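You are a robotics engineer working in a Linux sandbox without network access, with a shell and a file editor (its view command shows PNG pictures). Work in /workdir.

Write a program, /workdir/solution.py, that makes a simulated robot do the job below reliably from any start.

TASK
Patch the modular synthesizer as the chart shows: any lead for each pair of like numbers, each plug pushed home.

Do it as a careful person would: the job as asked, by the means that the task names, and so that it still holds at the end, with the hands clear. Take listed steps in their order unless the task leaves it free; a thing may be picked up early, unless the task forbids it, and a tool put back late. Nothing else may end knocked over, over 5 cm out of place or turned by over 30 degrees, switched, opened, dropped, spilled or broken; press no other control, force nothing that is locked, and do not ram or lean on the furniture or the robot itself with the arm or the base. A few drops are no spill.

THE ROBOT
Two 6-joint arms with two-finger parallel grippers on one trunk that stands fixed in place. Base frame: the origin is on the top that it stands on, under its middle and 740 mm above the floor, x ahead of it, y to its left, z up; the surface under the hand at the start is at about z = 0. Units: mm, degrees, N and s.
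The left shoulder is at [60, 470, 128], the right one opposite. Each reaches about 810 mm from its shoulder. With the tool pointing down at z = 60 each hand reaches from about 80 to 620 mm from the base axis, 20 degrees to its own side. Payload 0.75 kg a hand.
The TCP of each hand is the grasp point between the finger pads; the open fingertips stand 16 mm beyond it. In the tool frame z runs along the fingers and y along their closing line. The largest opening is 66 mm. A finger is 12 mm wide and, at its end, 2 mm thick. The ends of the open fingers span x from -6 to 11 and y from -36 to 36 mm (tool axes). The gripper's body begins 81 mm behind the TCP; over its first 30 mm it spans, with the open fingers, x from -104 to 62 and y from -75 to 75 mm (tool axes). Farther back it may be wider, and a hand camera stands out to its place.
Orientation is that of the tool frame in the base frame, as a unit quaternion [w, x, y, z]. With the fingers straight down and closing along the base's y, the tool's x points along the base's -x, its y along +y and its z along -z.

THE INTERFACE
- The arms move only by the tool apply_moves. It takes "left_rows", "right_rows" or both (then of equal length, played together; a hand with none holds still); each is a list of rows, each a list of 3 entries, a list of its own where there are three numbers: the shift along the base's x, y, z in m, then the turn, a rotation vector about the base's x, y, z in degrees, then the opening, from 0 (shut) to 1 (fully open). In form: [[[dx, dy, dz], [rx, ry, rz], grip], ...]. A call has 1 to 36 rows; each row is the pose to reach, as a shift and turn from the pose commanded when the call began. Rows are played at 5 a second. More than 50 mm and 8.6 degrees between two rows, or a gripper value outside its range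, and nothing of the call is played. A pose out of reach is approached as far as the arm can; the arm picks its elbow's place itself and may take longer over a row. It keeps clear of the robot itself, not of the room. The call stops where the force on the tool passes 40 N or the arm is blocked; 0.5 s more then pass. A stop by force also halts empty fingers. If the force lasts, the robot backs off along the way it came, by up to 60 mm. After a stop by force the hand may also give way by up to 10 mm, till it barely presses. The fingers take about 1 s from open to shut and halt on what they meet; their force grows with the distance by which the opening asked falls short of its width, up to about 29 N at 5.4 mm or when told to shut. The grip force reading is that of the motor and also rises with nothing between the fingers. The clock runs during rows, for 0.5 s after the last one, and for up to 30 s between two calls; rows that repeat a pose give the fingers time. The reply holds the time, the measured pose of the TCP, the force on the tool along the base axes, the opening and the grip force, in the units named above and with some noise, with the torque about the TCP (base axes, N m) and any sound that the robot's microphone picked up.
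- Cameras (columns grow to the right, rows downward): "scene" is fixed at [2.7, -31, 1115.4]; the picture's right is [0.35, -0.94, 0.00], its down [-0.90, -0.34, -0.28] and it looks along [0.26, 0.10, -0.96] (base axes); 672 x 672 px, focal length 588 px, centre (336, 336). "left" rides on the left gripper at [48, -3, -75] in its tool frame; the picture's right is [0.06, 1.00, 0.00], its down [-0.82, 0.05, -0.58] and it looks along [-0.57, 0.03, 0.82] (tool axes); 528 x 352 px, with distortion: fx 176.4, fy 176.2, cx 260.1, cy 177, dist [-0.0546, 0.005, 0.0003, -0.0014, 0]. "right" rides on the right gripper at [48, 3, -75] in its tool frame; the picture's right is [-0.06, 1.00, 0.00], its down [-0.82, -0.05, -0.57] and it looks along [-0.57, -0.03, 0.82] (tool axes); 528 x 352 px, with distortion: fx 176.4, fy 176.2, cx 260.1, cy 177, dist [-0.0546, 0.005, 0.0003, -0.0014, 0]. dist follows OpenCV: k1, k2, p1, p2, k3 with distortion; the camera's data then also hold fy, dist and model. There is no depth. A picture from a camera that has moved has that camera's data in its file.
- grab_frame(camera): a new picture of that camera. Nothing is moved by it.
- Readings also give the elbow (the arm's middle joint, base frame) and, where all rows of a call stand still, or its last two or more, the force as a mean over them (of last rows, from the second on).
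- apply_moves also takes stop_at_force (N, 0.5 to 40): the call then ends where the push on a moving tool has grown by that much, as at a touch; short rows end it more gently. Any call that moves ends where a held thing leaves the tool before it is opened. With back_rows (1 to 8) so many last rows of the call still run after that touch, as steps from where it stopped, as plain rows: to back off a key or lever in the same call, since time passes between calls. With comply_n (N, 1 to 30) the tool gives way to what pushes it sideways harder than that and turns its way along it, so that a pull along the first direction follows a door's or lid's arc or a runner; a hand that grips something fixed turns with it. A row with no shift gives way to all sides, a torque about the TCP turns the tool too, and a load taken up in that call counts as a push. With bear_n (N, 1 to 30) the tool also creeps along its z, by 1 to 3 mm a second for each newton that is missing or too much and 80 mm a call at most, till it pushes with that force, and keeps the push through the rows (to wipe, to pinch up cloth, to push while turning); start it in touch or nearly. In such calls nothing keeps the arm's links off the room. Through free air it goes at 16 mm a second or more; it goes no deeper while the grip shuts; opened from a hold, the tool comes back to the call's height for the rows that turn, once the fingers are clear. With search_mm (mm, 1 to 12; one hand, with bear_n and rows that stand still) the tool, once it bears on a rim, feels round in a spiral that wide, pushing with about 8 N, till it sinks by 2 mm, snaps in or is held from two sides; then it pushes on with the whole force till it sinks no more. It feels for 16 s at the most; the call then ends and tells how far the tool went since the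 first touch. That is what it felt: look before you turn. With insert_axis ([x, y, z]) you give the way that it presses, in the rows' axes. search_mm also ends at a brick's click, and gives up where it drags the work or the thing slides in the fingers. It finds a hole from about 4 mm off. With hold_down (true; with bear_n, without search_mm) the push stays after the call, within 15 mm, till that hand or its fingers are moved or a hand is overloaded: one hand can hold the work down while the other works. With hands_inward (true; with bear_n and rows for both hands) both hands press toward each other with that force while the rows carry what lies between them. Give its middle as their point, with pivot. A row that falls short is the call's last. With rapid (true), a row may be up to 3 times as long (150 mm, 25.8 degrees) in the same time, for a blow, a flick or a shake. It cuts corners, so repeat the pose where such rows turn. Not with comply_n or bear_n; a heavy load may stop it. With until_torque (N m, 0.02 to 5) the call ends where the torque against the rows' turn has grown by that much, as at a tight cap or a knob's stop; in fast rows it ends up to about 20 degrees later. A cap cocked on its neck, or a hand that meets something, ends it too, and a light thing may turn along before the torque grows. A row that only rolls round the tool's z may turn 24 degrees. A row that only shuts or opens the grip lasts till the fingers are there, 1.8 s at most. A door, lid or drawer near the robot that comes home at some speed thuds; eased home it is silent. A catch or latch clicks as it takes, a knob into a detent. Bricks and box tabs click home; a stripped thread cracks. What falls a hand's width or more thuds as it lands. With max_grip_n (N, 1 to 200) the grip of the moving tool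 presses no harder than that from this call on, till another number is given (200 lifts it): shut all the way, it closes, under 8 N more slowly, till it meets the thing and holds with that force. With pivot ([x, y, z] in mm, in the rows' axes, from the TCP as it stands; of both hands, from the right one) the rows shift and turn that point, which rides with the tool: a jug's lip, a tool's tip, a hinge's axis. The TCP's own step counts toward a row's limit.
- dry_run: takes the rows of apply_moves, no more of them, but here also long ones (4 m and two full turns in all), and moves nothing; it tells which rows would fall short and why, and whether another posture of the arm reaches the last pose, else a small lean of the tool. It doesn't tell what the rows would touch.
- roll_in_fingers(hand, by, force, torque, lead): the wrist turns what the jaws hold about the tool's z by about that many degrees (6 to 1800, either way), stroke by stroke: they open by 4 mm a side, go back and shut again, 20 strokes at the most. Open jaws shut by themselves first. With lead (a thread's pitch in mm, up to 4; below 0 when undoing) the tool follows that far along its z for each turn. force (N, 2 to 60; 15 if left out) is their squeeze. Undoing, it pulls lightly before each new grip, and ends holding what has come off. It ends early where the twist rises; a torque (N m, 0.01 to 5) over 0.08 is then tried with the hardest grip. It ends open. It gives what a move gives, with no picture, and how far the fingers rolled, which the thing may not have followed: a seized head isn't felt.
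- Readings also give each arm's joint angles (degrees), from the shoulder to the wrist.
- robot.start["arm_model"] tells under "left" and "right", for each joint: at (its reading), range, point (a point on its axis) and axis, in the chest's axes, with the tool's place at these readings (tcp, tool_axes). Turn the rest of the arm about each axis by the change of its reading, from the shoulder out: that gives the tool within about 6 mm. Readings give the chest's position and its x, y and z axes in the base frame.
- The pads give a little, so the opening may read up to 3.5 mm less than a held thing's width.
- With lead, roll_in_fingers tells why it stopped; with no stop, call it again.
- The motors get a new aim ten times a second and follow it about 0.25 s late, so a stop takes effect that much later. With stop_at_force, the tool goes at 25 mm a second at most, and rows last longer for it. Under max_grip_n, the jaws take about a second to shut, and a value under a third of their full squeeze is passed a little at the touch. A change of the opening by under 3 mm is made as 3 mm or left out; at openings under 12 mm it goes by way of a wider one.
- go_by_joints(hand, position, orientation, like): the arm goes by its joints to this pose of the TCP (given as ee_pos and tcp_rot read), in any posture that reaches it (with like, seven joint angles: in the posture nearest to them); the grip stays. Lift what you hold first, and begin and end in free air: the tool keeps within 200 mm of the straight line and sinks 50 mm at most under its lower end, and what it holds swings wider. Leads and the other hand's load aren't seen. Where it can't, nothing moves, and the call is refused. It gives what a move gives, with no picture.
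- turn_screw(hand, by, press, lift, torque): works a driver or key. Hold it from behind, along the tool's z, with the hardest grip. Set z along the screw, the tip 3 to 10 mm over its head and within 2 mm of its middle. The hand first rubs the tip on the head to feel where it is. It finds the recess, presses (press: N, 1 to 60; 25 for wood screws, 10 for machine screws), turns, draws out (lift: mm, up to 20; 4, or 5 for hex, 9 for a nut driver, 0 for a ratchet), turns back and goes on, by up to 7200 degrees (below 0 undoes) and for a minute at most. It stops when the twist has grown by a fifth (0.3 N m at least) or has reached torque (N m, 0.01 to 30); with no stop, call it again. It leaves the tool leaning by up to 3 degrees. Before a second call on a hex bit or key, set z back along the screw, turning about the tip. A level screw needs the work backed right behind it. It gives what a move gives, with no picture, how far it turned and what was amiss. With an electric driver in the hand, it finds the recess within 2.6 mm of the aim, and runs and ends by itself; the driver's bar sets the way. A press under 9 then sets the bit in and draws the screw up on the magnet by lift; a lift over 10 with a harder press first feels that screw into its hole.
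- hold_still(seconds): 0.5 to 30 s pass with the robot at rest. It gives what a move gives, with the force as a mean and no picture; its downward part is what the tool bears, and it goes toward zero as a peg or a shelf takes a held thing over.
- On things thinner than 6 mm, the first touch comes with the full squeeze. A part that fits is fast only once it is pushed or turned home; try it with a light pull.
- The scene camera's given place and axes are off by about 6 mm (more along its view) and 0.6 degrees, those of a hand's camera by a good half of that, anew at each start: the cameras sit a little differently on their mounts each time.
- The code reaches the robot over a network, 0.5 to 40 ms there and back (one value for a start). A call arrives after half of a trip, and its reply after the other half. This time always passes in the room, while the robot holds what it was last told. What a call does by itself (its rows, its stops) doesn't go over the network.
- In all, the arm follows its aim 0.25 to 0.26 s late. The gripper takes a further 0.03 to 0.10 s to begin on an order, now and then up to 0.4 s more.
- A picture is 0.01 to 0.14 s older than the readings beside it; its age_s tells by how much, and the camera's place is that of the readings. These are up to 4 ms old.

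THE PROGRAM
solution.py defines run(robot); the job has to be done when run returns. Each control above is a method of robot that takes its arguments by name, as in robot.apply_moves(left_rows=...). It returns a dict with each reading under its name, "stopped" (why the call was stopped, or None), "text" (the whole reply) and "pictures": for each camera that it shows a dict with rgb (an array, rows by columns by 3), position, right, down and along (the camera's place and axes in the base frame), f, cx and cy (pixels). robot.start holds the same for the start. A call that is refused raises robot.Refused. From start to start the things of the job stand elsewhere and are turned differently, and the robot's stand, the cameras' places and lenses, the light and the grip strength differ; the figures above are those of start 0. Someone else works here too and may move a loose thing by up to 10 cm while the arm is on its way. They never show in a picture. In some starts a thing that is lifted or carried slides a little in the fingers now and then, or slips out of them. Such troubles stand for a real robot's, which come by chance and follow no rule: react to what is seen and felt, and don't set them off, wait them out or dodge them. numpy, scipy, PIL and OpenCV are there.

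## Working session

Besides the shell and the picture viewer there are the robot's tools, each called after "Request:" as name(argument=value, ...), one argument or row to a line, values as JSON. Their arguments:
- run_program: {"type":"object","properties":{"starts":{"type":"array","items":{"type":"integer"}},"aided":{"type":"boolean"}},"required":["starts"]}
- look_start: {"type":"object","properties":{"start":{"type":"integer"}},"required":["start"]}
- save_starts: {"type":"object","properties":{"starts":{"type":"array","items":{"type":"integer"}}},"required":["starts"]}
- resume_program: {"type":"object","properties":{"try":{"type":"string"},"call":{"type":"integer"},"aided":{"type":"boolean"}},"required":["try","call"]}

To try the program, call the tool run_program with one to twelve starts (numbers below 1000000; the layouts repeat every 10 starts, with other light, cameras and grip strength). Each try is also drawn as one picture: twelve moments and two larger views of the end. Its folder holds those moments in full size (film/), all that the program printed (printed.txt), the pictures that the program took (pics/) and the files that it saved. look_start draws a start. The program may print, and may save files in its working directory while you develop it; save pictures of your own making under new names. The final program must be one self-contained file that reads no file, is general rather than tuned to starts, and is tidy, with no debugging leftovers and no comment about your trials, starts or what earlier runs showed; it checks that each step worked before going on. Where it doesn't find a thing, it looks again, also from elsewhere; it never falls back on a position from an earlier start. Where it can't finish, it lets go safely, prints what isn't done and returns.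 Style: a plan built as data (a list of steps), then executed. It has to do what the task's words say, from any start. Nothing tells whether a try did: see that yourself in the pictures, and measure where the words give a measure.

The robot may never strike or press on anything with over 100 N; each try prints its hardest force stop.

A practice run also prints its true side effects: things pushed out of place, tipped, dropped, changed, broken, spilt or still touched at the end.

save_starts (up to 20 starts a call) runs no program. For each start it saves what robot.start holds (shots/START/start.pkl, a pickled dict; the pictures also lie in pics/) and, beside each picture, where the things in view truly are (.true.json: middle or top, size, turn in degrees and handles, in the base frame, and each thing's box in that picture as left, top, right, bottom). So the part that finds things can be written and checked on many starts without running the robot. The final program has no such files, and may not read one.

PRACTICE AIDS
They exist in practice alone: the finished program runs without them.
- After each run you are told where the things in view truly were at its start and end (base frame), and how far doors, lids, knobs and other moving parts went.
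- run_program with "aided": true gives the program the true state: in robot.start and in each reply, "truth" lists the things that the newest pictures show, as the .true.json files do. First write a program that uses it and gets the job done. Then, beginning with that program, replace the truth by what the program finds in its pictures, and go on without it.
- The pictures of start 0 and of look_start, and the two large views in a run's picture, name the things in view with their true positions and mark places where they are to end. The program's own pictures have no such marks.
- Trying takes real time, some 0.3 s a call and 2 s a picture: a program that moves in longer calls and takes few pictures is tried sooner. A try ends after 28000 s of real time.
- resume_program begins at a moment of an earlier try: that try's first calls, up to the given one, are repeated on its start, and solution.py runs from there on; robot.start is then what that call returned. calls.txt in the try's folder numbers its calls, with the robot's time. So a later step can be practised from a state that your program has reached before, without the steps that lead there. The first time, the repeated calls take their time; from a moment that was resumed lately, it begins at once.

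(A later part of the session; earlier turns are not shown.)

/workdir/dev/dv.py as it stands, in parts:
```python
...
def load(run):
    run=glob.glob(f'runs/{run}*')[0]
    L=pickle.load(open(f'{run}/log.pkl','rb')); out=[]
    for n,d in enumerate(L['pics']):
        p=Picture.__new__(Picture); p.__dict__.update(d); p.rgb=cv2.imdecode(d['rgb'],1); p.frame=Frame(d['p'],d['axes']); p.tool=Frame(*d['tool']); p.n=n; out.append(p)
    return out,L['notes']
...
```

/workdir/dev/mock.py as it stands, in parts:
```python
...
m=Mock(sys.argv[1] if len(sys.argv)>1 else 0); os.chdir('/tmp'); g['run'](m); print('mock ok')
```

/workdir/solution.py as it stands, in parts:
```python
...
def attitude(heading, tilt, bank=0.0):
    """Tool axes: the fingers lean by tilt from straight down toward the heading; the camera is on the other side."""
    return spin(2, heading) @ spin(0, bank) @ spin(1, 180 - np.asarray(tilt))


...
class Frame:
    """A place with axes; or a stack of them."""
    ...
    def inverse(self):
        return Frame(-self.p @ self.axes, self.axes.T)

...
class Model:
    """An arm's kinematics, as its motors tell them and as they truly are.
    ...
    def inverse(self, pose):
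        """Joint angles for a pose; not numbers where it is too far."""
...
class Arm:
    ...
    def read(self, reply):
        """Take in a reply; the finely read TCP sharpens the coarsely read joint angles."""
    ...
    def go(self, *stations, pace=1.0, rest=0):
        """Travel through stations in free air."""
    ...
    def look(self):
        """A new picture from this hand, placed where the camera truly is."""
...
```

```bash
cd /workdir && ls . src dev runs && cat src/05_dev.py src/10_geometry.py
```

```text
.:
dev
pics
runs
shots
solution.py
src
start0
v

dev:
cal0.py
dv.py
fits.pkl
geo.py
kin0.py
lib0.py
mock.py
mont.py
p1.py
p2.py
p3.py
p4.py
p5.py
p6.py
p7.py
t1.py
t2.py
t3.py
t4.py
t5.py
t6.py

runs:
002_start0
003_start0
004_start0
004_start10
004_start21
005_start0
005_start21
006_start0
007_start0
008_start0
009_start0

src:
05_dev.py
10_geometry.py
20_arm.py
30_panel.py
import pickle, time, sys
_T = {'log': [], 'pics': [], 'notes': {}, 't0': time.time()}
def _fmt(a):
    import numpy as np
    if hasattr(a, 'side') and hasattr(a, 'reply'):
        return f"{a.side} t={a.reply['time']:.1f} at {np.round(a.station(),1).tolist()} F {a.force.tolist()} w {a.width}"
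    if isinstance(a, np.ndarray): return str(np.round(a, 2).tolist())
    if isinstance(a, (float, np.floating)): return f'{a:.2f}'
    return str(a)
def trace(*a):
    line = ' '.join(_fmt(x) for x in a)
    if a[0] == 'play':
        _T['calls'] = _T.get('calls', 0) + 1
        extra = [l for l in a[1].reply['text'].split('\n') if not l.startswith(('left_', 'right_', 'chest', 'time')) and 'joints allow' not in l]
        line = f"  #{_T['calls']} " + line + (' !! ' + ' | '.join(extra) if extra else '')
    _T['log'].append(line)
def keep(picture, arm):
    import copy
    _T['calls'] = _T.get('calls', 0) + 1
    picture.n = len(_T['pics'])
    _T['pics'].append(dict(rgb=picture.rgb, lens=picture.lens, dist=picture.dist, p=picture.frame.p, axes=picture.frame.axes, q=picture.q, side=picture.side,
        width=picture.width, raw=(picture.raw.p, picture.raw.axes), tool=(arm.pose.p, arm.pose.axes), who=sys._getframe(2).f_code.co_name, call=_T['calls'], truth=_T.get('truth')))
    _T['log'].append(f"  #{_T['calls']} pic {picture.n} {picture.side} {_T['pics'][-1]['who']}")
def note(k, v):
    _T['notes'].setdefault(k, []).append(v)
def dump():
    import cv2
    open('trace.txt', 'w').write('\n'.join(_T['log']) + '\n')
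    pics = [dict(p, rgb=cv2.imencode('.png', p['rgb'])[1]) for p in _T['pics']]
    pickle.dump(dict(pics=pics, notes=_T['notes']), open('log.pkl', 'wb'))
import copy
import itertools

import cv2
import numpy as np
from scipy import ndimage as ndi
from scipy.optimize import least_squares
from scipy.spatial.transform import Rotation

SIDES = {'left': 1, 'right': -1}
UP = np.array([0.0, 0.0, 1.0])


class Setback(Exception):
    """A step did not work."""


# ---------------------------------------------------------------- geometry

def unit(v):
    v = np.asarray(v, float)
    return v / np.maximum(np.linalg.norm(v, axis=-1, keepdims=True), 1e-9)


def norm(v):
    return np.linalg.norm(v, axis=-1)


def wrap(degrees):
    return (degrees + 180) % 360 - 180


def bearing(v):
    return np.degrees(np.arctan2(v[..., 1], v[..., 0]))


def level(degrees):
    """The level unit vector with that bearing."""
    return spin(2, degrees)[..., 0]


def spin(axis, degrees):
    """Rotation matrices about axis 0, 1 or 2."""
    a = np.radians(degrees)
    i, j = (axis + 1) % 3, (axis + 2) % 3
    m = np.zeros(np.shape(a) + (3, 3))
    m[..., axis, axis] = 1
    m[..., i, i] = m[..., j, j] = np.cos(a)
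    m[..., j, i] = np.sin(a)
    m[..., i, j] = -m[..., j, i]
    return m


def turn(vector):
    return Rotation.from_rotvec(vector, degrees=True).as_matrix()


def turn_vector(matrix):
    return Rotation.from_matrix(matrix).as_rotvec(degrees=True)


def attitude(heading, tilt, bank=0.0):
    """Tool axes: the fingers lean by tilt from straight down toward the heading; the camera is on the other side."""
    return spin(2, heading) @ spin(0, bank) @ spin(1, 180 - np.asarray(tilt))


def angles_of(axes):
    """Heading, tilt and bank of tool axes."""
    heading, bank, pitch = Rotation.from_matrix(axes).as_euler('ZXY', degrees=True)
    return np.array([heading, wrap(180 - pitch), bank])


def grid(xs, ys, z=0.0):
    x, y = np.meshgrid(xs, ys, indexing='ij')
    return np.dstack([x, y, np.full(x.shape, z)])


def peak(score):
    """Place (between the samples) and height of a map's maximum; None if that lies on the border."""
    i, j = np.unravel_index(score.argmax(), score.shape)
    if not (0 < i < score.shape[0] - 1 and 0 < j < score.shape[1] - 1):
        return None
    shift = [0.5 * (a - c) / min(a - 2 * b + c, -1e-9) for a, b, c in (score[i - 1:i + 2, j], score[i, j - 1:j + 2])]
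    return np.array([i, j]) + shift, score[i, j]


class Frame:
    """A place with axes; or a stack of them."""

    def __init__(self, p, axes):
        self.p, self.axes = np.array(p, float), np.array(axes, float)

    def out(self, points):
        return np.asarray(points, float) @ self.axes.T + self.p

    def into(self, points):
        return (np.asarray(points, float) - self.p) @ self.axes

    def __matmul__(self, other):
        return Frame(self.p + self.axes @ other.p, self.axes @ other.axes)

    def inverse(self):
        return Frame(-self.p @ self.axes, self.axes.T)

    def shifted(self, by):
        return Frame(self.p + by, self.axes)


class Picture:
    """A picture with its lens and the place of its camera."""

    def __init__(self, data):
        self.rgb = np.asarray(data['rgb'])
        u, _, vt = np.linalg.svd(np.array([data['right'], data['down'], data['along']], float).T)
        self.frame = Frame(data['position'], u @ vt)
        self.lens = np.array([[data['f'], 0, data['cx']], [0, data.get('fy', data['f']), data['cy']], [0, 0, 1.0]])
        self.dist = np.array(data.get('dist', np.zeros(5)), float)

    def placed(self, frame):
        other = copy.copy(self)
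        other.frame = frame
        return other

    def image_of(self, local):
        """Pixels of points given in the camera's own axes."""
        z = np.maximum(local[..., 2], 1e-3)
        x, y = local[..., 0] / z, local[..., 1] / z
        k1, k2, p1, p2, k3 = self.dist
        r = x * x + y * y
        g = 1 + r * (k1 + r * (k2 + r * k3))
        u = x * g + 2 * p1 * x * y + p2 * (r + 2 * x * x)
        v = y * g + p1 * (r + 2 * y * y) + 2 * p2 * x * y
        return np.stack([u * self.lens[0, 0] + self.lens[0, 2], v * self.lens[1, 1] + self.lens[1, 2]], -1)

    def pixel(self, points):
        return self.image_of(self.frame.into(points))

    def shows(self, points, margin=1):
        uv = self.pixel(points)
        return ((uv > margin) & (uv < np.array(self.rgb.shape[1::-1]) - 1 - margin)).all(-1)

    def ray(self, uv):
        uv = np.asarray(uv, float)
        flat = cv2.undistortPointsIter(uv.reshape(-1, 1, 2), self.lens, self.dist, None, None, (3, 40, 1e-6))[:, 0]
        return unit(np.c_[flat, np.ones(len(flat))] @ self.frame.axes.T).reshape(uv.shape[:-1] + (3,))

    def on_level(self, uv, z):
        d = self.ray(uv)
        return self.frame.p + d * ((z - self.frame.p[2]) / d[..., 2:3])

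    def sample(self, points, image=None, how=cv2.INTER_LINEAR):
        """What the picture, or an image of its size, shows at a two-dimensional array of points."""
        uv = np.clip(self.pixel(points), -1e4, 1e4).astype(np.float32)
        return cv2.remap(self.rgb if image is None else image, uv[..., 0], uv[..., 1], how)
```

```bash
cd /workdir && cat src/20_arm.py
```

```text
# ---------------------------------------------------------------- the arms

FULL_OPENING = 66.0
FRICTION = np.array([0.19, 0.58, 0.43, 0.10, 0.10, 0.25])    # degrees by which each joint trails its command
SAG = np.array([0.0, 0.14, 0.15, 0.45, 0.2, 0.0])            # degrees that each motor gives for each N m
FLEX = np.array([0.0, 0.02, -0.05, -0.17, -0.14, 0.0])       # the same between motor and link
MASSES = (0.8, 0.85, 0.85)                                   # upper arm, forearm and hand, kg
ERROR_SIZES = np.array([3, 1, 1, 5, 4, 4] + [4] * 3 + [0.5] * 3 + [2, 2, 1] + [0.3, 0.3, 0.1], float)


class Model:
    """An arm's kinematics, as its motors tell them and as they truly are.

    errors holds what is found by looking: six joint offsets, and shift and turn of the camera and of the base.
    """

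    def __init__(self, start, side):
        model = start['arm_model'][side]
        points = np.array(model['point'], float)
        self.shoulder = points[1] + np.round(start['chest position'])
        self.sign = float(np.sign(model['axis'][0][2]))
        upper = spin(2, -self.sign * model['at'][0]) @ (points[3] - points[1])
        self.upper = norm(upper)
        self.crank = np.degrees(np.arctan2(upper[0], upper[2])) - model['at'][1]
        self.fore = norm(points[5] - points[3])
        self.hand = norm(model['tcp'] - points[5])
        self.limits = np.delete(np.array(model['range'], float), 2, axis=0).T + [[4], [-4]]
        self.limits[0, [2, 4]] = self.crank + 18, 9.0    # neither elbow nor wrist quite straight
        self.errors = np.zeros(len(ERROR_SIZES))
        self.mount = self.forward(np.delete(model['at'], 2)).inverse() @ Picture(start['pictures'][side]).frame

    def links(self, q):
        """Axes after each joint, and the places of elbow, wrist and TCP."""
        axes, now = [], np.eye(3)
        for j, (axis, sign) in enumerate(zip((2, 1, 1, 2, 1, 2), (self.sign, 1, 1, self.sign, 1, self.sign))):
            now = now @ spin(axis, sign * q[..., j])
            axes.append(now)
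        elbow = self.shoulder + axes[1] @ spin(1, self.crank)[:, 2] * self.upper
        wrist = elbow + axes[2][..., 2] * self.fore
        return axes, elbow, wrist, wrist + now[..., 2] * self.hand

    def forward(self, q):
        axes, _, _, tcp = self.links(q)
        return Frame(tcp, axes[-1])

    def load(self, q):
        """The torque of the arm's weight on each joint."""
        axes, elbow, wrist, tcp = self.links(q)
        centres = (0.3 * self.shoulder + 0.7 * elbow, 0.45 * elbow + 0.55 * wrist, 0.48 * wrist + 0.52 * tcp)
        joints = ((1, 0, self.shoulder, axes[1][..., 1]), (2, 1, elbow, axes[2][..., 1]),
                  (3, 2, wrist, self.sign * axes[3][..., 2]), (4, 2, wrist, axes[4][..., 1]))
        torque = np.zeros(q.shape)
        for j, first, at, axis in joints:
            lever = sum(m * (c - at) for m, c in zip(MASSES[first:], centres[first:])) * 9.81e-3
            torque[..., j] = lever[..., 0] * axis[..., 1] - lever[..., 1] * axis[..., 0]
        return torque

    def inverse(self, pose):
        """Joint angles for a pose; not numbers where it is too far."""
        w = pose.p - pose.axes[..., 2] * self.hand - self.shoulder
        d = np.where(norm(w) < self.upper + self.fore, np.maximum(norm(w), 30), np.nan)
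        bend = np.degrees(np.arccos((d * d - self.upper ** 2 - self.fore ** 2) / (2 * self.upper * self.fore)))
        lift = np.degrees(np.arctan2(norm(w[..., :2]), w[..., 2])
                          - np.arccos((d * d + self.upper ** 2 - self.fore ** 2) / (2 * d * self.upper)))
        m = np.swapaxes(spin(2, bearing(w)) @ spin(1, lift + bend), -1, -2) @ pose.axes
        return np.stack([self.sign * bearing(w), lift - self.crank, bend + self.crank, self.sign * bearing(m[..., 2]),
                         np.degrees(np.arccos(np.clip(m[..., 2, 2], -1, 1))),
                         self.sign * np.degrees(np.arctan2(m[..., 2, 1], -m[..., 2, 0]))], -1)

    def base(self):
        axes, foot = turn(self.errors[15:18]), self.shoulder * [1, 1, 0]
        return Frame(foot + self.errors[12:15] - axes @ foot, axes)

    def true_pose(self, q):
        pose, base = self.forward(q + self.errors[:6] + FLEX * self.load(q)), self.base()
        return Frame(base.out(pose.p), base.axes @ pose.axes)

    def joints_for(self, pose):
        """The readings at which the tool truly has that pose."""
        base = self.base()
        q = self.inverse(Frame(base.into(pose.p), base.axes.T @ pose.axes)) - self.errors[:6]
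        return q - FLEX * self.load(q)

    def camera(self):
        """The camera in the tool's frame."""
        return Frame(self.mount.p + self.errors[6:9], turn(self.errors[9:12]) @ self.mount.axes)

    def allows(self, q):
        """Whether a path of joint angles stays within the limits, or at least gets no further beyond them."""
        low, high = np.fmin(self.limits[0], q[0] - 1), np.fmax(self.limits[1], q[0] + 1)
        return bool(((q > low) & (q < high)).all())


class Arm:
    """Moves one arm to true poses, making up for the sag and the friction of its joints."""

    def __init__(self, robot, side):
        self.robot, self.side, self.sense = robot, side, SIDES[side]
        self.model = Model(robot.start, side)
        self.read(robot.start)
        self.command = self.q - SAG * self.model.load(self.q)
        self.opening = self.width

    def read(self, reply):
        """Take in a reply; the finely read TCP sharpens the coarsely read joint angles."""
        self.reply = reply
        q = np.delete(np.array(reply[self.side + '_joint angles'], float), 2)
        places = self.model.forward(q + np.vstack([np.zeros(6), 0.01 * np.eye(6)])).p
        slope = (places[1:] - places[0]) / 0.01
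        self.q = q + slope @ np.linalg.solve(slope.T @ slope + np.eye(3), reply[self.side + '_ee_pos'] - places[0])
        self.width = float(reply[self.side + '_grip_width'])
        self.force = np.array(reply.get(self.side + '_mean force', reply[self.side + '_force']), float)

    @property
    def pose(self):
        return self.model.true_pose(self.q)

    def rows(self, commands):
        now, then = self.model.forward(self.command), self.model.forward(np.array(commands))
        grip = float(np.clip(self.opening / FULL_OPENING, 0, 1))
        turns = turn_vector(then.axes @ now.axes.T)
        return {self.side + '_rows': [[((p - now.p) / 1000).tolist(), w.tolist(), grip] for p, w in zip(then.p, turns)]}

    def play(self, commands, free=True, **options):
        """Play joint commands. In free air, the lag that results also tells where the command truly lies."""
        self.read(self.robot.apply_moves(**self.rows(commands), **options))
        rest = self.q - SAG * self.model.load(self.q)
        self.command = np.array(commands[-1])
        trace('play', self, len(commands), self.command - rest, options)    #DEV
        if self.reply['stopped']:
            self.command = rest
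        elif free:
            self.command = rest + np.clip(self.command - rest, -1.2 * FRICTION, 1.2 * FRICTION)
        return self.reply['stopped']

    def aim(self, q, came_from):
        """The command under which the joints, coming from there, stop at q."""
        lag = self.command - self.q + SAG * self.model.load(self.q)
        way = np.clip((q - came_from) / 0.04, -1, 1)
        ahead = np.where(lag * way > 0.7 * FRICTION * np.abs(way), lag, FRICTION * np.sign(way))
        return q - SAG * self.model.load(q) + lag + (ahead - lag) * np.abs(way)

    def route(self, stations, pace=1.0, start=None):
        """Joint angles, row by row, through stations (x, y, z, heading, tilt, bank); None if the arm can't."""
        here = self.station() if start is None else start
        points = [here]
        for there in stations:
            d = np.asarray(there, float) - points[-1]
            count = int(np.ceil(max(norm(d[:3]) / 36, norm(d[3:]) / 7, 1e-3) / pace))
            points += list(np.linspace(points[-1], there, count + 1)[1:])
        points = np.array(points)
        q = self.model.joints_for(Frame(points[:, :3], attitude(*points[:, 3:].T)))
        return q if self.model.allows(q) and np.abs(np.diff(q, axis=0)).max() < 35 else None

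    def station(self, pose=None):
        """A pose as a station. Headings are counted within half a turn of the way that the arm points."""
        pose = self.pose if pose is None else pose
        angles = angles_of(pose.axes)
        outward = bearing(pose.p - pose.axes[:, 2] * self.model.hand - self.model.shoulder)
        return np.r_[pose.p, outward + wrap(angles[0] - outward), angles[1:]]

    def go(self, *stations, pace=1.0, rest=0):
        """Travel through stations in free air."""
        q = self.route(stations, pace)
        if q is None:
            raise Setback(f'the {self.side} arm does not reach')
        commands = list(self.aim(q[1:], q[:-1]))
        commands += commands[-1:] * rest
        for k in range(0, len(commands), 36):
            part = commands[k:k + 36]
            if self.play(part) or norm(self.model.forward(part[-1]).p - self.model.forward(self.q).p) > 35:
                raise Setback(f'the {self.side} arm was held up')

    def settle(self, pose, within=0.5, tries=5, point=(0, 0, 10)):
        """Creep up on a pose nearby, till that point of the tool is where it should be."""
        for _ in range(tries):
            if norm(self.pose.out(point) - pose.out(point)) < within:
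                break
            self.play([self.aim(self.model.joints_for(pose), self.q)] * 2)
        trace('settled', self, self.pose.out(point) - pose.out(point), turn_vector(self.pose.axes @ pose.axes.T))    #DEV

    def grip(self, opening, **options):
        self.opening = opening
        self.play([self.command], free=False, **options)

    def look(self):
        """A new picture from this hand, placed where the camera truly is."""
        reply = self.robot.grab_frame(camera=self.side)
        _T['truth'] = reply.get('truth')    #DEV
        picture = Picture(reply['pictures'][self.side])
        picture.q, picture.side, picture.width = self.q, self.side, self.width
        picture.raw = picture.frame    #DEV
        picture.frame = self.pose @ self.model.camera()
        keep(picture, self)    #DEV
        return picture
```

```bash
cd /workdir && cat src/30_panel.py dev/p4.py dev/cal0.py
```

```text
# ---------------------------------------------------------------- the synthesizer

# The panel's frame lies on its face, amid the jacks: x toward the knobs, y to the left.
COLUMNS = 10
JACK_PITCH, ROW_PITCH = 32.0, 40.0
JACKS = np.array([[x, ((COLUMNS - 1) / 2 - i) * JACK_PITCH, 0]
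                  for x in (ROW_PITCH / 2, -ROW_PITCH / 2) for i in range(COLUMNS)])
CASE_FRONT, CASE_BACK, CASE_HALF_WIDTH, CASE_HEIGHT = -50.0, 102.0, 173.0, 52.0
KNOB_ROW = 64.0
MODULE_COLOURS = np.array([[205, 170, 40], [120, 180, 140], [215, 135, 85], [125, 160, 210], [200, 195, 200]], float)


def disc_filter(step):
    """Answers to the dark disc round a jack."""
    t = np.arange(-9, 9.01, step)
    r = np.hypot(*np.meshgrid(t, t))
    disc, around = (r > 3.5) & (r < 6.3), (r > 6.7) & (r < 9)
    return (around / around.sum() - disc / disc.sum()).astype(np.float32)


def find_jacks(picture, height):
    """Find the grid of jacks anywhere in a picture: their indices and pixels, or None."""
    plane = grid(np.arange(60, 520.0), np.arange(-340, 340.0), height)
    image = picture.sample(plane)
    score = cv2.filter2D(np.log(image.max(2).astype(np.float32) + 30), -1, disc_filter(1))
    score[ndi.minimum_filter(image.max(2), 17) == 0] = 0
    spots = np.argwhere((score == ndi.maximum_filter(score, 15)) & (score > 0.2))
    spots = spots[np.argsort(-score[tuple(spots.T)])[:45]]
    flat, layout = spots @ [1, 1j], JACKS[:, :2] @ [1, 1j]
    smooth = cv2.blur(image, (7, 7)) + 1.0
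    wanted = np.repeat(MODULE_COLOURS / MODULE_COLOURS.sum(1, keepdims=True), 2, axis=0)
    design = np.c_[JACKS[:, :2], np.ones(len(JACKS))]
    probes = (np.array([-42, -6, 36, KNOB_ROW, 80])[:, None] + ROW_PITCH / 2) / ROW_PITCH
    best, found, seen = 16.0, None, set()
    for a, b in itertools.permutations(flat, 2):
        scale = (b - a) / (1j * JACK_PITCH)
        if not (0.8 < abs(scale) < 1.2 and abs(np.angle(scale)) < 1.0):
            continue
        for anchor in layout:
            guess = a + (layout - anchor) * scale
            for _ in range(3):
                gaps = np.abs(guess[:, None] - flat)
                hit, nearest = gaps.min(1) < 7, gaps.argmin(1)
                if min(hit[:COLUMNS].sum(), hit[COLUMNS:].sum()) < 2:
                    break
                guess = design @ np.linalg.lstsq(design[hit], flat[nearest[hit]], rcond=None)[0]
            else:
                key = tuple(np.where(hit, nearest, -1))
                if key in seen:
                    continue
                seen.add(key)
                at = guess[COLUMNS:] + (guess[:COLUMNS] - guess[COLUMNS:]) * probes
                colour = smooth[np.clip(at.real.astype(int), 0, plane.shape[0] - 1),
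                                np.clip(at.imag.astype(int), 0, plane.shape[1] - 1)]
                value = colour.max(2)
                like = np.exp(-(norm(colour / colour.sum(2, keepdims=True) - wanted) / 0.08) ** 2) * (value > 50)
                merit = (hit * np.tile(like[1], 2)).sum() + like[[0, 2, 4]].sum() + ((value[3] < 0.6 * value[2]) * like[2]).sum()
                if merit > best:
                    best, found = merit, (np.flatnonzero(hit), picture.pixel(plane[tuple(spots[nearest[hit]].T)]))
    return found


def measure_jacks(picture, panel, reach, among=range(len(JACKS))):
    """Indices and exact pixels of the free jacks that lie within reach of where they are expected."""
    step, disc = 0.25, disc_filter(0.25)
    offsets = np.arange(-reach - 9, reach + 9.01, step)
    value = picture.rgb.max(2).astype(np.float32)
    indices, pixels = [], []
    for k in among:
        sight = panel.out(JACKS[k]) - picture.frame.p
        if -sight[2] / (sight @ sight) < 0.0018 or not picture.shows(panel.out(JACKS[k] + grid([-7, 7], [-7, 7]))).all():
            continue
        patch = picture.sample(panel.out(JACKS[k] + grid(offsets, offsets)), value, cv2.INTER_CUBIC)
        bright = np.percentile(patch, 90) + 1
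        top = peak(cv2.matchTemplate(patch, disc, cv2.TM_CCORR) / bright)
        if top is None or top[1] < 0.25:
            continue
        i, j = np.round(top[0]).astype(int)
        if np.percentile(patch[i:i + len(disc), j:j + len(disc)][disc > 0], 5) > 0.4 * bright:
            indices.append(k)
            pixels.append(picture.pixel(panel.out(JACKS[k] + np.r_[top[0] * step - reach, 0])))
    return np.array(indices, int), np.array(pixels).reshape(-1, 2)


def resect(picture, points, pixels, stiffness=0.01):
    """The picture, placed so that those points fall on those pixels."""
    def moved(x):
        return picture.placed(Frame(picture.frame.p + x[:3], turn(x[3:]) @ picture.frame.axes))

    fit = least_squares(lambda x: np.r_[(moved(x).pixel(points) - pixels).ravel(), x * stiffness],
                        np.zeros(6), loss='soft_l1', f_scale=0.5)
    return moved(fit.x)


def sharpen(picture, panel, indices, pixels):
    """From some roughly found jacks to all that can be measured exactly; None if they don't fit the grid."""
    for reach in (5, 2, None):
        if len(indices) < 5 or np.ptp(JACKS[indices, 0]) == 0:
            return None
        picture = resect(picture, panel.out(JACKS[indices]), pixels)
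        if reach:
            indices, pixels = measure_jacks(picture, panel, reach)
    good = norm(picture.pixel(panel.out(JACKS[indices])) - pixels) < 0.5
    return (indices[good], pixels[good]) if good.sum() >= max(5, 0.7 * len(good)) else None


def level_fit(local, world):
    """The level frame that best takes the local points to the others."""
    a, b = local - local.mean(0), world - world.mean(0)
    axes = spin(2, np.degrees(np.angle(np.sum((b[:, :2] @ [1, 1j]) * (a[:, :2] @ [1, -1j])))))
    return Frame(world.mean(0) - axes @ local.mean(0), axes)


def adjust(models, panel, sightings):
    """Fit both arms' errors and the panel's place to all sightings (picture, indices, pixels) of the jacks.

    Returns the panel and each sighting's misfit in pixels.
    """
    size = len(ERROR_SIZES)

    def misfits(x):
        frame, result = Frame(x[:3], spin(2, x[3])), [None] * len(sightings)
        for k, (side, model) in enumerate(models.items()):
            model.errors = x[4 + k * size:4 + (k + 1) * size].copy()
            own = [n for n, s in enumerate(sightings) if s[0].side == side]
            if own:
                cameras = model.true_pose(np.array([sightings[n][0].q for n in own])) @ model.camera()
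                for n, p, axes in zip(own, cameras.p, cameras.axes):
                    picture, indices, pixels = sightings[n]
                    result[n] = picture.image_of((frame.out(JACKS[indices]) - p) @ axes) - pixels
        return frame, result

    def residuals(x):
        off = np.concatenate(misfits(x)[1])
        return np.r_[(off / (1 + norm(off)[:, None] ** 2) ** 0.25).ravel(),
                     x[4:] / np.tile(ERROR_SIZES, len(models)), (x[2] - CASE_HEIGHT) / 15]

    start = np.concatenate([panel.p, [bearing(panel.axes[:, 0])]] + [model.errors for model in models.values()])
    frame, result = misfits(least_squares(residuals, start, method='lm', ftol=1e-3).x)
    return frame, np.array([norm(off).mean() for off in result])

def survey(arms):
    models={s:a.model for s,a in arms.items()}
    for a in arms.values():
        a.go([250,a.sense*330,230,0,0,0])
    panel=None; sightings=[]
    for a in arms.values():
        s=a.sense
        a.go([300,s*60,165,0,-10,0],rest=2)
        pic=a.look(); f=find_jacks(pic,48)
        if panel is None: panel=level_fit(JACKS[f[0]],pic.on_level(f[1],48))
        sightings.append((pic,)+sharpen(pic,panel,*f)); panel,m=adjust(models,panel,sightings)
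        yaw=bearing(panel.axes[:,0])
        for x,y,z,head,tilt in [(70,110,70,0,-25),(20,60,60,-30,0),(0,20,90,-80,5),(20,40,75,-50,45),(20,110,75,-25,45),(0,90,100,-70,30),(20,120,130,0,0),(20,150,90,50,-30),(0,150,80,90,-40),(0,170,140,80,-20)]:
            st=np.r_[panel.out([x,s*y,z]),s*head,tilt,0]
            if a.route([st]) is None: trace('skip',st); continue
            a.go(st,rest=2); pic=a.look()
            t=time.time()
            f=sharpen(pic,panel,*measure_jacks(pic,panel,12))
            if f is None: trace('none'); continue
            pre=norm(pic.pixel(panel.out(JACKS[f[0]]))-f[1]).mean()
            sightings.append((pic,)+f); panel,m=adjust(models,panel,sightings)
            trace('calib',len(f[0]),pre,m,panel.p,time.time()-t)
        a.go([250,s*330,230,0,0,0])
    for a in arms.values(): trace('errors',a.model.errors)
    note('calib',dict(errors={s:m.errors for s,m in models.items()},panel=(panel.p,panel.axes)))
    return panel
def run(robot):
    try:
        arms={s:Arm(robot,s) for s in SIDES}
        panel=survey(arms)
        a=arms['left']; rng=np.random.default_rng(0)
        st=np.r_[panel.out([20,40,75]),-40,45,0]; a.go(st)
        for k in range(8):
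            a.settle(Frame(st[:3]+rng.normal(size=3)*1.5,attitude(*st[3:])),within=.3,tries=6)
        for a in arms.values():
            for w in (66,40,20,10,0):
                a.grip(w); a.look()
    finally: dump()

def preset(arms):
    arms['left'].model.errors=np.array([2.011, 0.098, -0.052, -5.254, -0.193, -1.855, 1.768, -2.417, -6.196, -0.027, -0.34, 0.06, -0.076, -0.922, -0.12, 0.231, -0.162, -0.002])
    arms['right'].model.errors=np.array([-0.799, -0.498, 0.06, 1.819, 1.181, -0.664, -1.752, 0.974, 0.355, -0.314, -0.33, -0.024, 0.076, 0.922, 0.115, 0.002, -0.01, -0.001])
    return Frame([233.19, 15.51, 52.97],spin(2,22.518))
```

```bash
cd /workdir && cat dev/p6.py dev/p7.py dev/mock.py dev/dv.py
```

```text
def st_of(point, local, head, tilt):
    return np.r_[point-attitude(head,tilt)@local,head,tilt,0]
def fr(st): return Frame(st[:3],attitude(*st[3:]))
def run(robot):
    try:
        arms={s:Arm(robot,s) for s in SIDES}; panel=preset(arms); a,b=arms['left'],arms['right']
        scene=lambda: robot.grab_frame(camera='scene')
        b.go([250,-200,200,30,10,0],[310,60,120,80,40,0])
        C=np.array([311,306,5.]); t=unit([.13,-.99,0]); head=bearing(-t); G=np.array([1,0,13.]); T=-38
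        a.opening=26
        g=C+t*2
        a.go([300,300,200,20,0,0],st_of(g+50*UP,G,head,T)); a.look(); b.look()
        a.go(st_of(g+12*UP,G,head,T),rest=1); a.settle(fr(st_of(g+12*UP,G,head,T)),1,3); a.look(); b.look()
        for z in (6,3,1,0,-1):
            a.go(st_of(g+z*UP,G,head,T),rest=2)
        a.look(); b.look()
        tip=a.pose.into(C+25*t); axis=t@a.pose.axes; trace('held',tip,axis)
        a.grip(0); a.look(); b.look()
        a.go(st_of(g+60*UP,G,head,T)); a.look(); b.look()
        a.go([300,280,130,40,0,0]); a.look(); b.look(); scene()
        b.go([310,-90,130,100,40,0])
        J=panel.out(JACKS[3]); H=-25
        a.go([260,230,130,H,52,0]); a.look(); b.look(); scene()
        a.go(st_of(J+30*UP,tip,H,90+T)); a.look(); b.look(); scene()
        b.go([290,-20,110,115,35,0])
        a.go(st_of(J+5*UP,tip,H,90+T),rest=1); a.settle(fr(st_of(J+5*UP,tip,H,90+T)),.7,4); a.look(); b.look()
        for z in (2,0,-2,-4,-7,-10,-14,-18):
            a.play([a.aim(a.model.joints_for(fr(st_of(J+z*UP,tip,H,90+T))),a.q)]*3 if z>0 else [a.model.inverse(a.model.forward(a.command).shifted(UP*(z-last)))]*3,free=False); last=z
            trace('tip',panel.into(a.pose.out(tip))-JACKS[3]); a.look(); b.look()
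        scene()
    finally: dump()

def st_of(point, local, head, tilt):
    return np.r_[point-attitude(head,tilt)@local,head,tilt,0]
def fr(st): return Frame(st[:3],attitude(*st[3:]))
def run(robot):
    try:
        arms={s:Arm(robot,s) for s in SIDES}; panel=preset(arms); a,b=arms['left'],arms['right']
        scene=lambda: robot.grab_frame(camera='scene')
        b.go([250,-200,200,30,10,0],[230,-60,240,80,50,0])
        C=np.array([311,306,5.]); t=unit([.13,-.99,0]); head=bearing(-t); G=np.array([1,0,13.]); T=-40
        a.opening=26
        g=C-t*5
        a.go([300,300,200,20,0,0],st_of(g+50*UP,G,head,T))
        a.go(st_of(g+12*UP,G,head,T),rest=1)
        a.go(st_of(g+0*UP,G,head,T),rest=2)
        tip=a.pose.into(C+25*t); axis=t@a.pose.axes; trace('held',tip,axis)
        a.grip(0); a.look(); b.look()
        a.go(st_of(g+200*UP,G,head,T)); b.look()
        a.go([300,300,400,90,-40,0]); b.look()
        a.go([280,250,400,0,0,0],[260,190,430,-55,50,0])
        for i in range(6): b.look(); time.sleep(.2)
        time.sleep(2); b.look(); time.sleep(.3); b.look(); time.sleep(10); b.look(); a.look(); scene()
        a.go([260,190,470,-55,95,0]); time.sleep(3); b.look()
        a.go([200,120,430,-10,50,0]); time.sleep(3); b.look(); a.look()
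        a.go([200,120,430,-10,90,0]); time.sleep(3); b.look()
        a.go([200,120,430,-10,50,0]); time.sleep(3); b.look()
        b.go([290,-20,110,115,35,0])
        J=panel.out(JACKS[3]); H=-5
        a.go([260,260,400,H,50,0],[260,260,200,H,50,0],st_of(J+30*UP,tip,H,90+T))
        a.go(st_of(J+3*UP,tip,H,90+T),rest=1); a.settle(fr(st_of(J+3*UP,tip,H,90+T)),.7,4); a.look(); b.look()
        for kw in (dict(bear_n=4,search_mm=3),dict(bear_n=10,comply_n=2),dict(bear_n=20,comply_n=2),dict(bear_n=28,comply_n=2)):
            a.play([a.command]*10,free=False,insert_axis=[0,0,-1],**kw)
            trace('tip',panel.into(a.pose.out(tip))-JACKS[3]); a.look(); b.look()
        scene()
    finally: dump()
import time; time.sleep=lambda s:0
import pickle, runpy, sys, os, numpy as np
g=runpy.run_path('solution.py')
class Mock:
    class Refused(Exception): pass
    def __init__(s,st):
        s.start=pickle.load(open(f'shots/{st}/start.pkl','rb')); s.m={h:g['Model'](s.start,h) for h in ('left','right')}; s.r=dict(s.start)
    def apply_moves(s,**k):
        r=dict(s.r); r['text']=''
        for h,m in s.m.items():
            if h+'_rows' in k:
                rows=k[h+'_rows']; assert len(rows)<=36
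                a=np.array([[0]*6]+[x[0]+x[1] for x in rows]); R=g['turn'](a[:,3:])
                assert np.linalg.norm(np.diff(a[:,:3],axis=0),axis=1).max()<.05 and g['norm'](g['turn_vector'](R[1:]@R[:-1].transpose(0,2,1))).max()<8.6
                f=m.forward(np.delete(r[h+'_joint angles'],2)); f=g['Frame'](f.p+a[-1,:3]*1000,R[-1]@f.axes)
                r[h+'_joint angles']=np.insert(m.inverse(f),2,0); r[h+'_ee_pos']=f.p; r[h+'_grip_width']=max(9,rows[-1][2]*66)
        s.r=r; return r
    def grab_frame(s,camera): return s.start
m=Mock(sys.argv[1] if len(sys.argv)>1 else 0); os.chdir('/tmp'); g['run'](m); print('mock ok')
import glob, pickle, sys, os
for _f in ['src/05_dev.py']+sorted(glob.glob('src/[1-9]*.py')): exec(compile(open(_f).read(),_f,'exec'))
np.set_printoptions(precision=2,suppress=True,linewidth=200)
def load(run):
    run=glob.glob(f'runs/{run}*')[0]
    L=pickle.load(open(f'{run}/log.pkl','rb')); out=[]
    for n,d in enumerate(L['pics']):
        p=Picture.__new__(Picture); p.__dict__.update(d); p.rgb=cv2.imdecode(d['rgb'],1); p.frame=Frame(d['p'],d['axes']); p.tool=Frame(*d['tool']); p.n=n; out.append(p)
    return out,L['notes']
def save(f,im): cv2.imwrite(f,im[...,::-1] if im.ndim==3 else im)
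def tile(ims,cols,f='v/m.png',labels=None):
    h=max(i.shape[0] for i in ims); w=max(i.shape[1] for i in ims)
    W=np.zeros((h*((len(ims)+cols-1)//cols),w*min(cols,len(ims)),3),np.uint8)
    for k,i in enumerate(ims):
        i=np.ascontiguousarray(i if i.ndim==3 else np.dstack([i]*3))
        if labels is not None: cv2.putText(i,str(labels[k]),(3,14),0,.45,(0,255,255),1)
        W[h*(k//cols):h*(k//cols)+i.shape[0],w*(k%cols):w*(k%cols)+i.shape[1]]=i
    save(f,W)
def zoom(im,s): return cv2.resize(im,None,fx=s,fy=s,interpolation=cv2.INTER_CUBIC if s>1 else cv2.INTER_AREA)
if __name__=='__main__':
    os.path.exists("v/m.png") and os.remove("v/m.png")
    P,N=load(sys.argv[1]); mode,cols,sc=sys.argv[2],int(sys.argv[3]),float(sys.argv[4]); ids=[]
    for a in sys.argv[5:]:
        if a[0].isalpha(): ids+=[p.n for p in P if p.who==a]
        elif '-' in a: x,y=a.split('-'); ids+=list(range(int(x),min(int(y)+1,len(P))))
        else: ids.append(int(a))
    crop={'f':np.s_[:,:],'h':np.s_[:230,70:450],'c':np.s_[60:210,185:335]}[mode]
    tile([zoom(P[i].rgb[crop][::-1,::-1],sc) for i in ids],cols,labels=[f'{i} {P[i].side[0]} {P[i].who}' for i in ids])
```

View /workdir/start0/pics/000_scene.png

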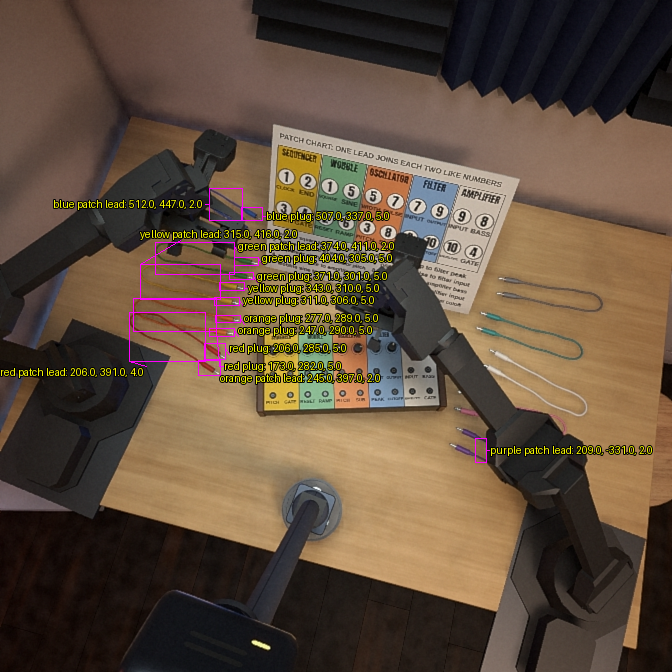

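View /workdir/runs/009_start0/film.png

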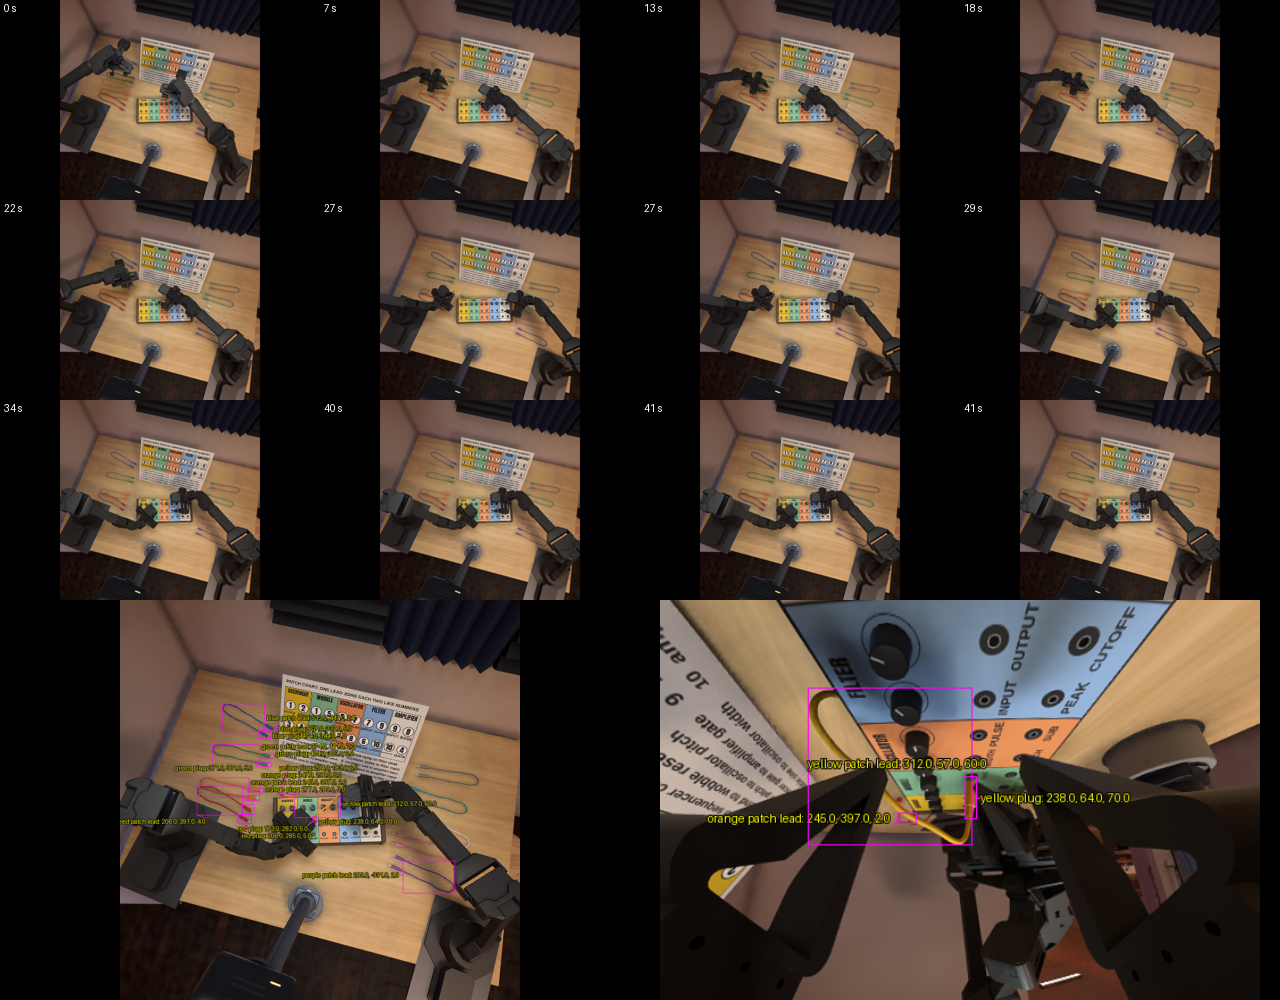

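```bash
cd /workdir && python3 - <<'E'
s=open('dev/p7.py').read()
s=s.replace("""        a.go([300,300,400,90,-40,0]); b.look()
        a.go([280,250,400,0,0,0],[260,190,430,-55,50,0])
""","""        a.go([300,300,250,20,20,0]); b.look()
        a.go([280,250,330,0,50,0],[260,190,430,-55,50,0])
""")
open('dev/p7.py','w').write(s)
E
cat src/05_dev.py src/[123]*.py dev/cal0.py dev/p7.py > solution.py; python3 dev/mock.py 2>&1 | tail -5
cat > /tmp/r.py <<'E'
import sys; sys.path.insert(0,'dev')
from dv import *
st=pickle.load(open('shots/0/start.pkl','rb')); m=Model(st,'left'); print(m.limits, st['arm_model']['left']['range'])
for s in [[280,250,400,0,0],[260,190,430,-55,50],[260,190,470,-55,95],[200,120,430,-10,50],[200,120,430,-10,90],[260,260,400,-5,50],[260,260,200,-5,50],[280,250,330,0,50],[300,300,250,20,20]]:
    print(s,m.inverse(Frame(s[:3],attitude(*s[3:]))))
E
python3 /tmp/r.py
```

```text
    a.go([260,190,470,-55,95,0]); time.sleep(3); b.look()
    ~~~~^^^^^^^^^^^^^^^^^^^^^^^^
  File "solution.py", line 352, in go
    raise Setback(f'the {self.side} arm does not reach')
<run_path>.Setback: the left arm does not reach
[[-171.   -100.     29.23 -171.      9.   -171.  ]
 [ 171.     66.    174.    171.    122.    171.  ]] [[-175.0, 175.0], [-104.0, 70.0], [0.0, 0.0], [2.0, 178.0], [-175.0, 175.0], [-105.0, 126.0], [-175.0, 175.0]]
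[280, 250, 400, 0, 0] [ 45.     1.24  53.54  -0.   125.22  45.  ]
[260, 190, 430, -55, 50] [ 54.03 -25.84  89.23   0.81  66.61  -0.94]
[260, 190, 470, -55, 95] [ 53.73 -40.44 119.37  11.85   6.2  -11.67]
[200, 120, 430, -10, 50] [ 91.89  -1.3   65.82 -50.43 100.31  65.28]
[200, 120, 430, -10, 90] [100.19  -7.41  98.03 -90.    90.19  90.62]
[260, 260, 400, -5, 50] [ 76.4  -26.15  95.71 -46.56  89.75  62.63]
[260, 260, 200, -5, 50] [ 76.4  -26.88 135.17 -53.69  64.29  92.91]
[280, 250, 330, 0, 50] [ 73.06 -24.13 107.97 -47.86  81.21  74.24]
[300, 300, 250, 20, 20] [ 47.72 -18.48 107.29 -18.57  83.68  68.56]
```

```bash
cd /workdir && sed -i 's/470,-55,95,0/470,-55,85,0/' dev/p7.py && cat src/05_dev.py src/[123]*.py dev/cal0.py dev/p7.py > solution.py; python3 dev/mock.py 2>&1 | tail -5
```

```text
mock ok
```

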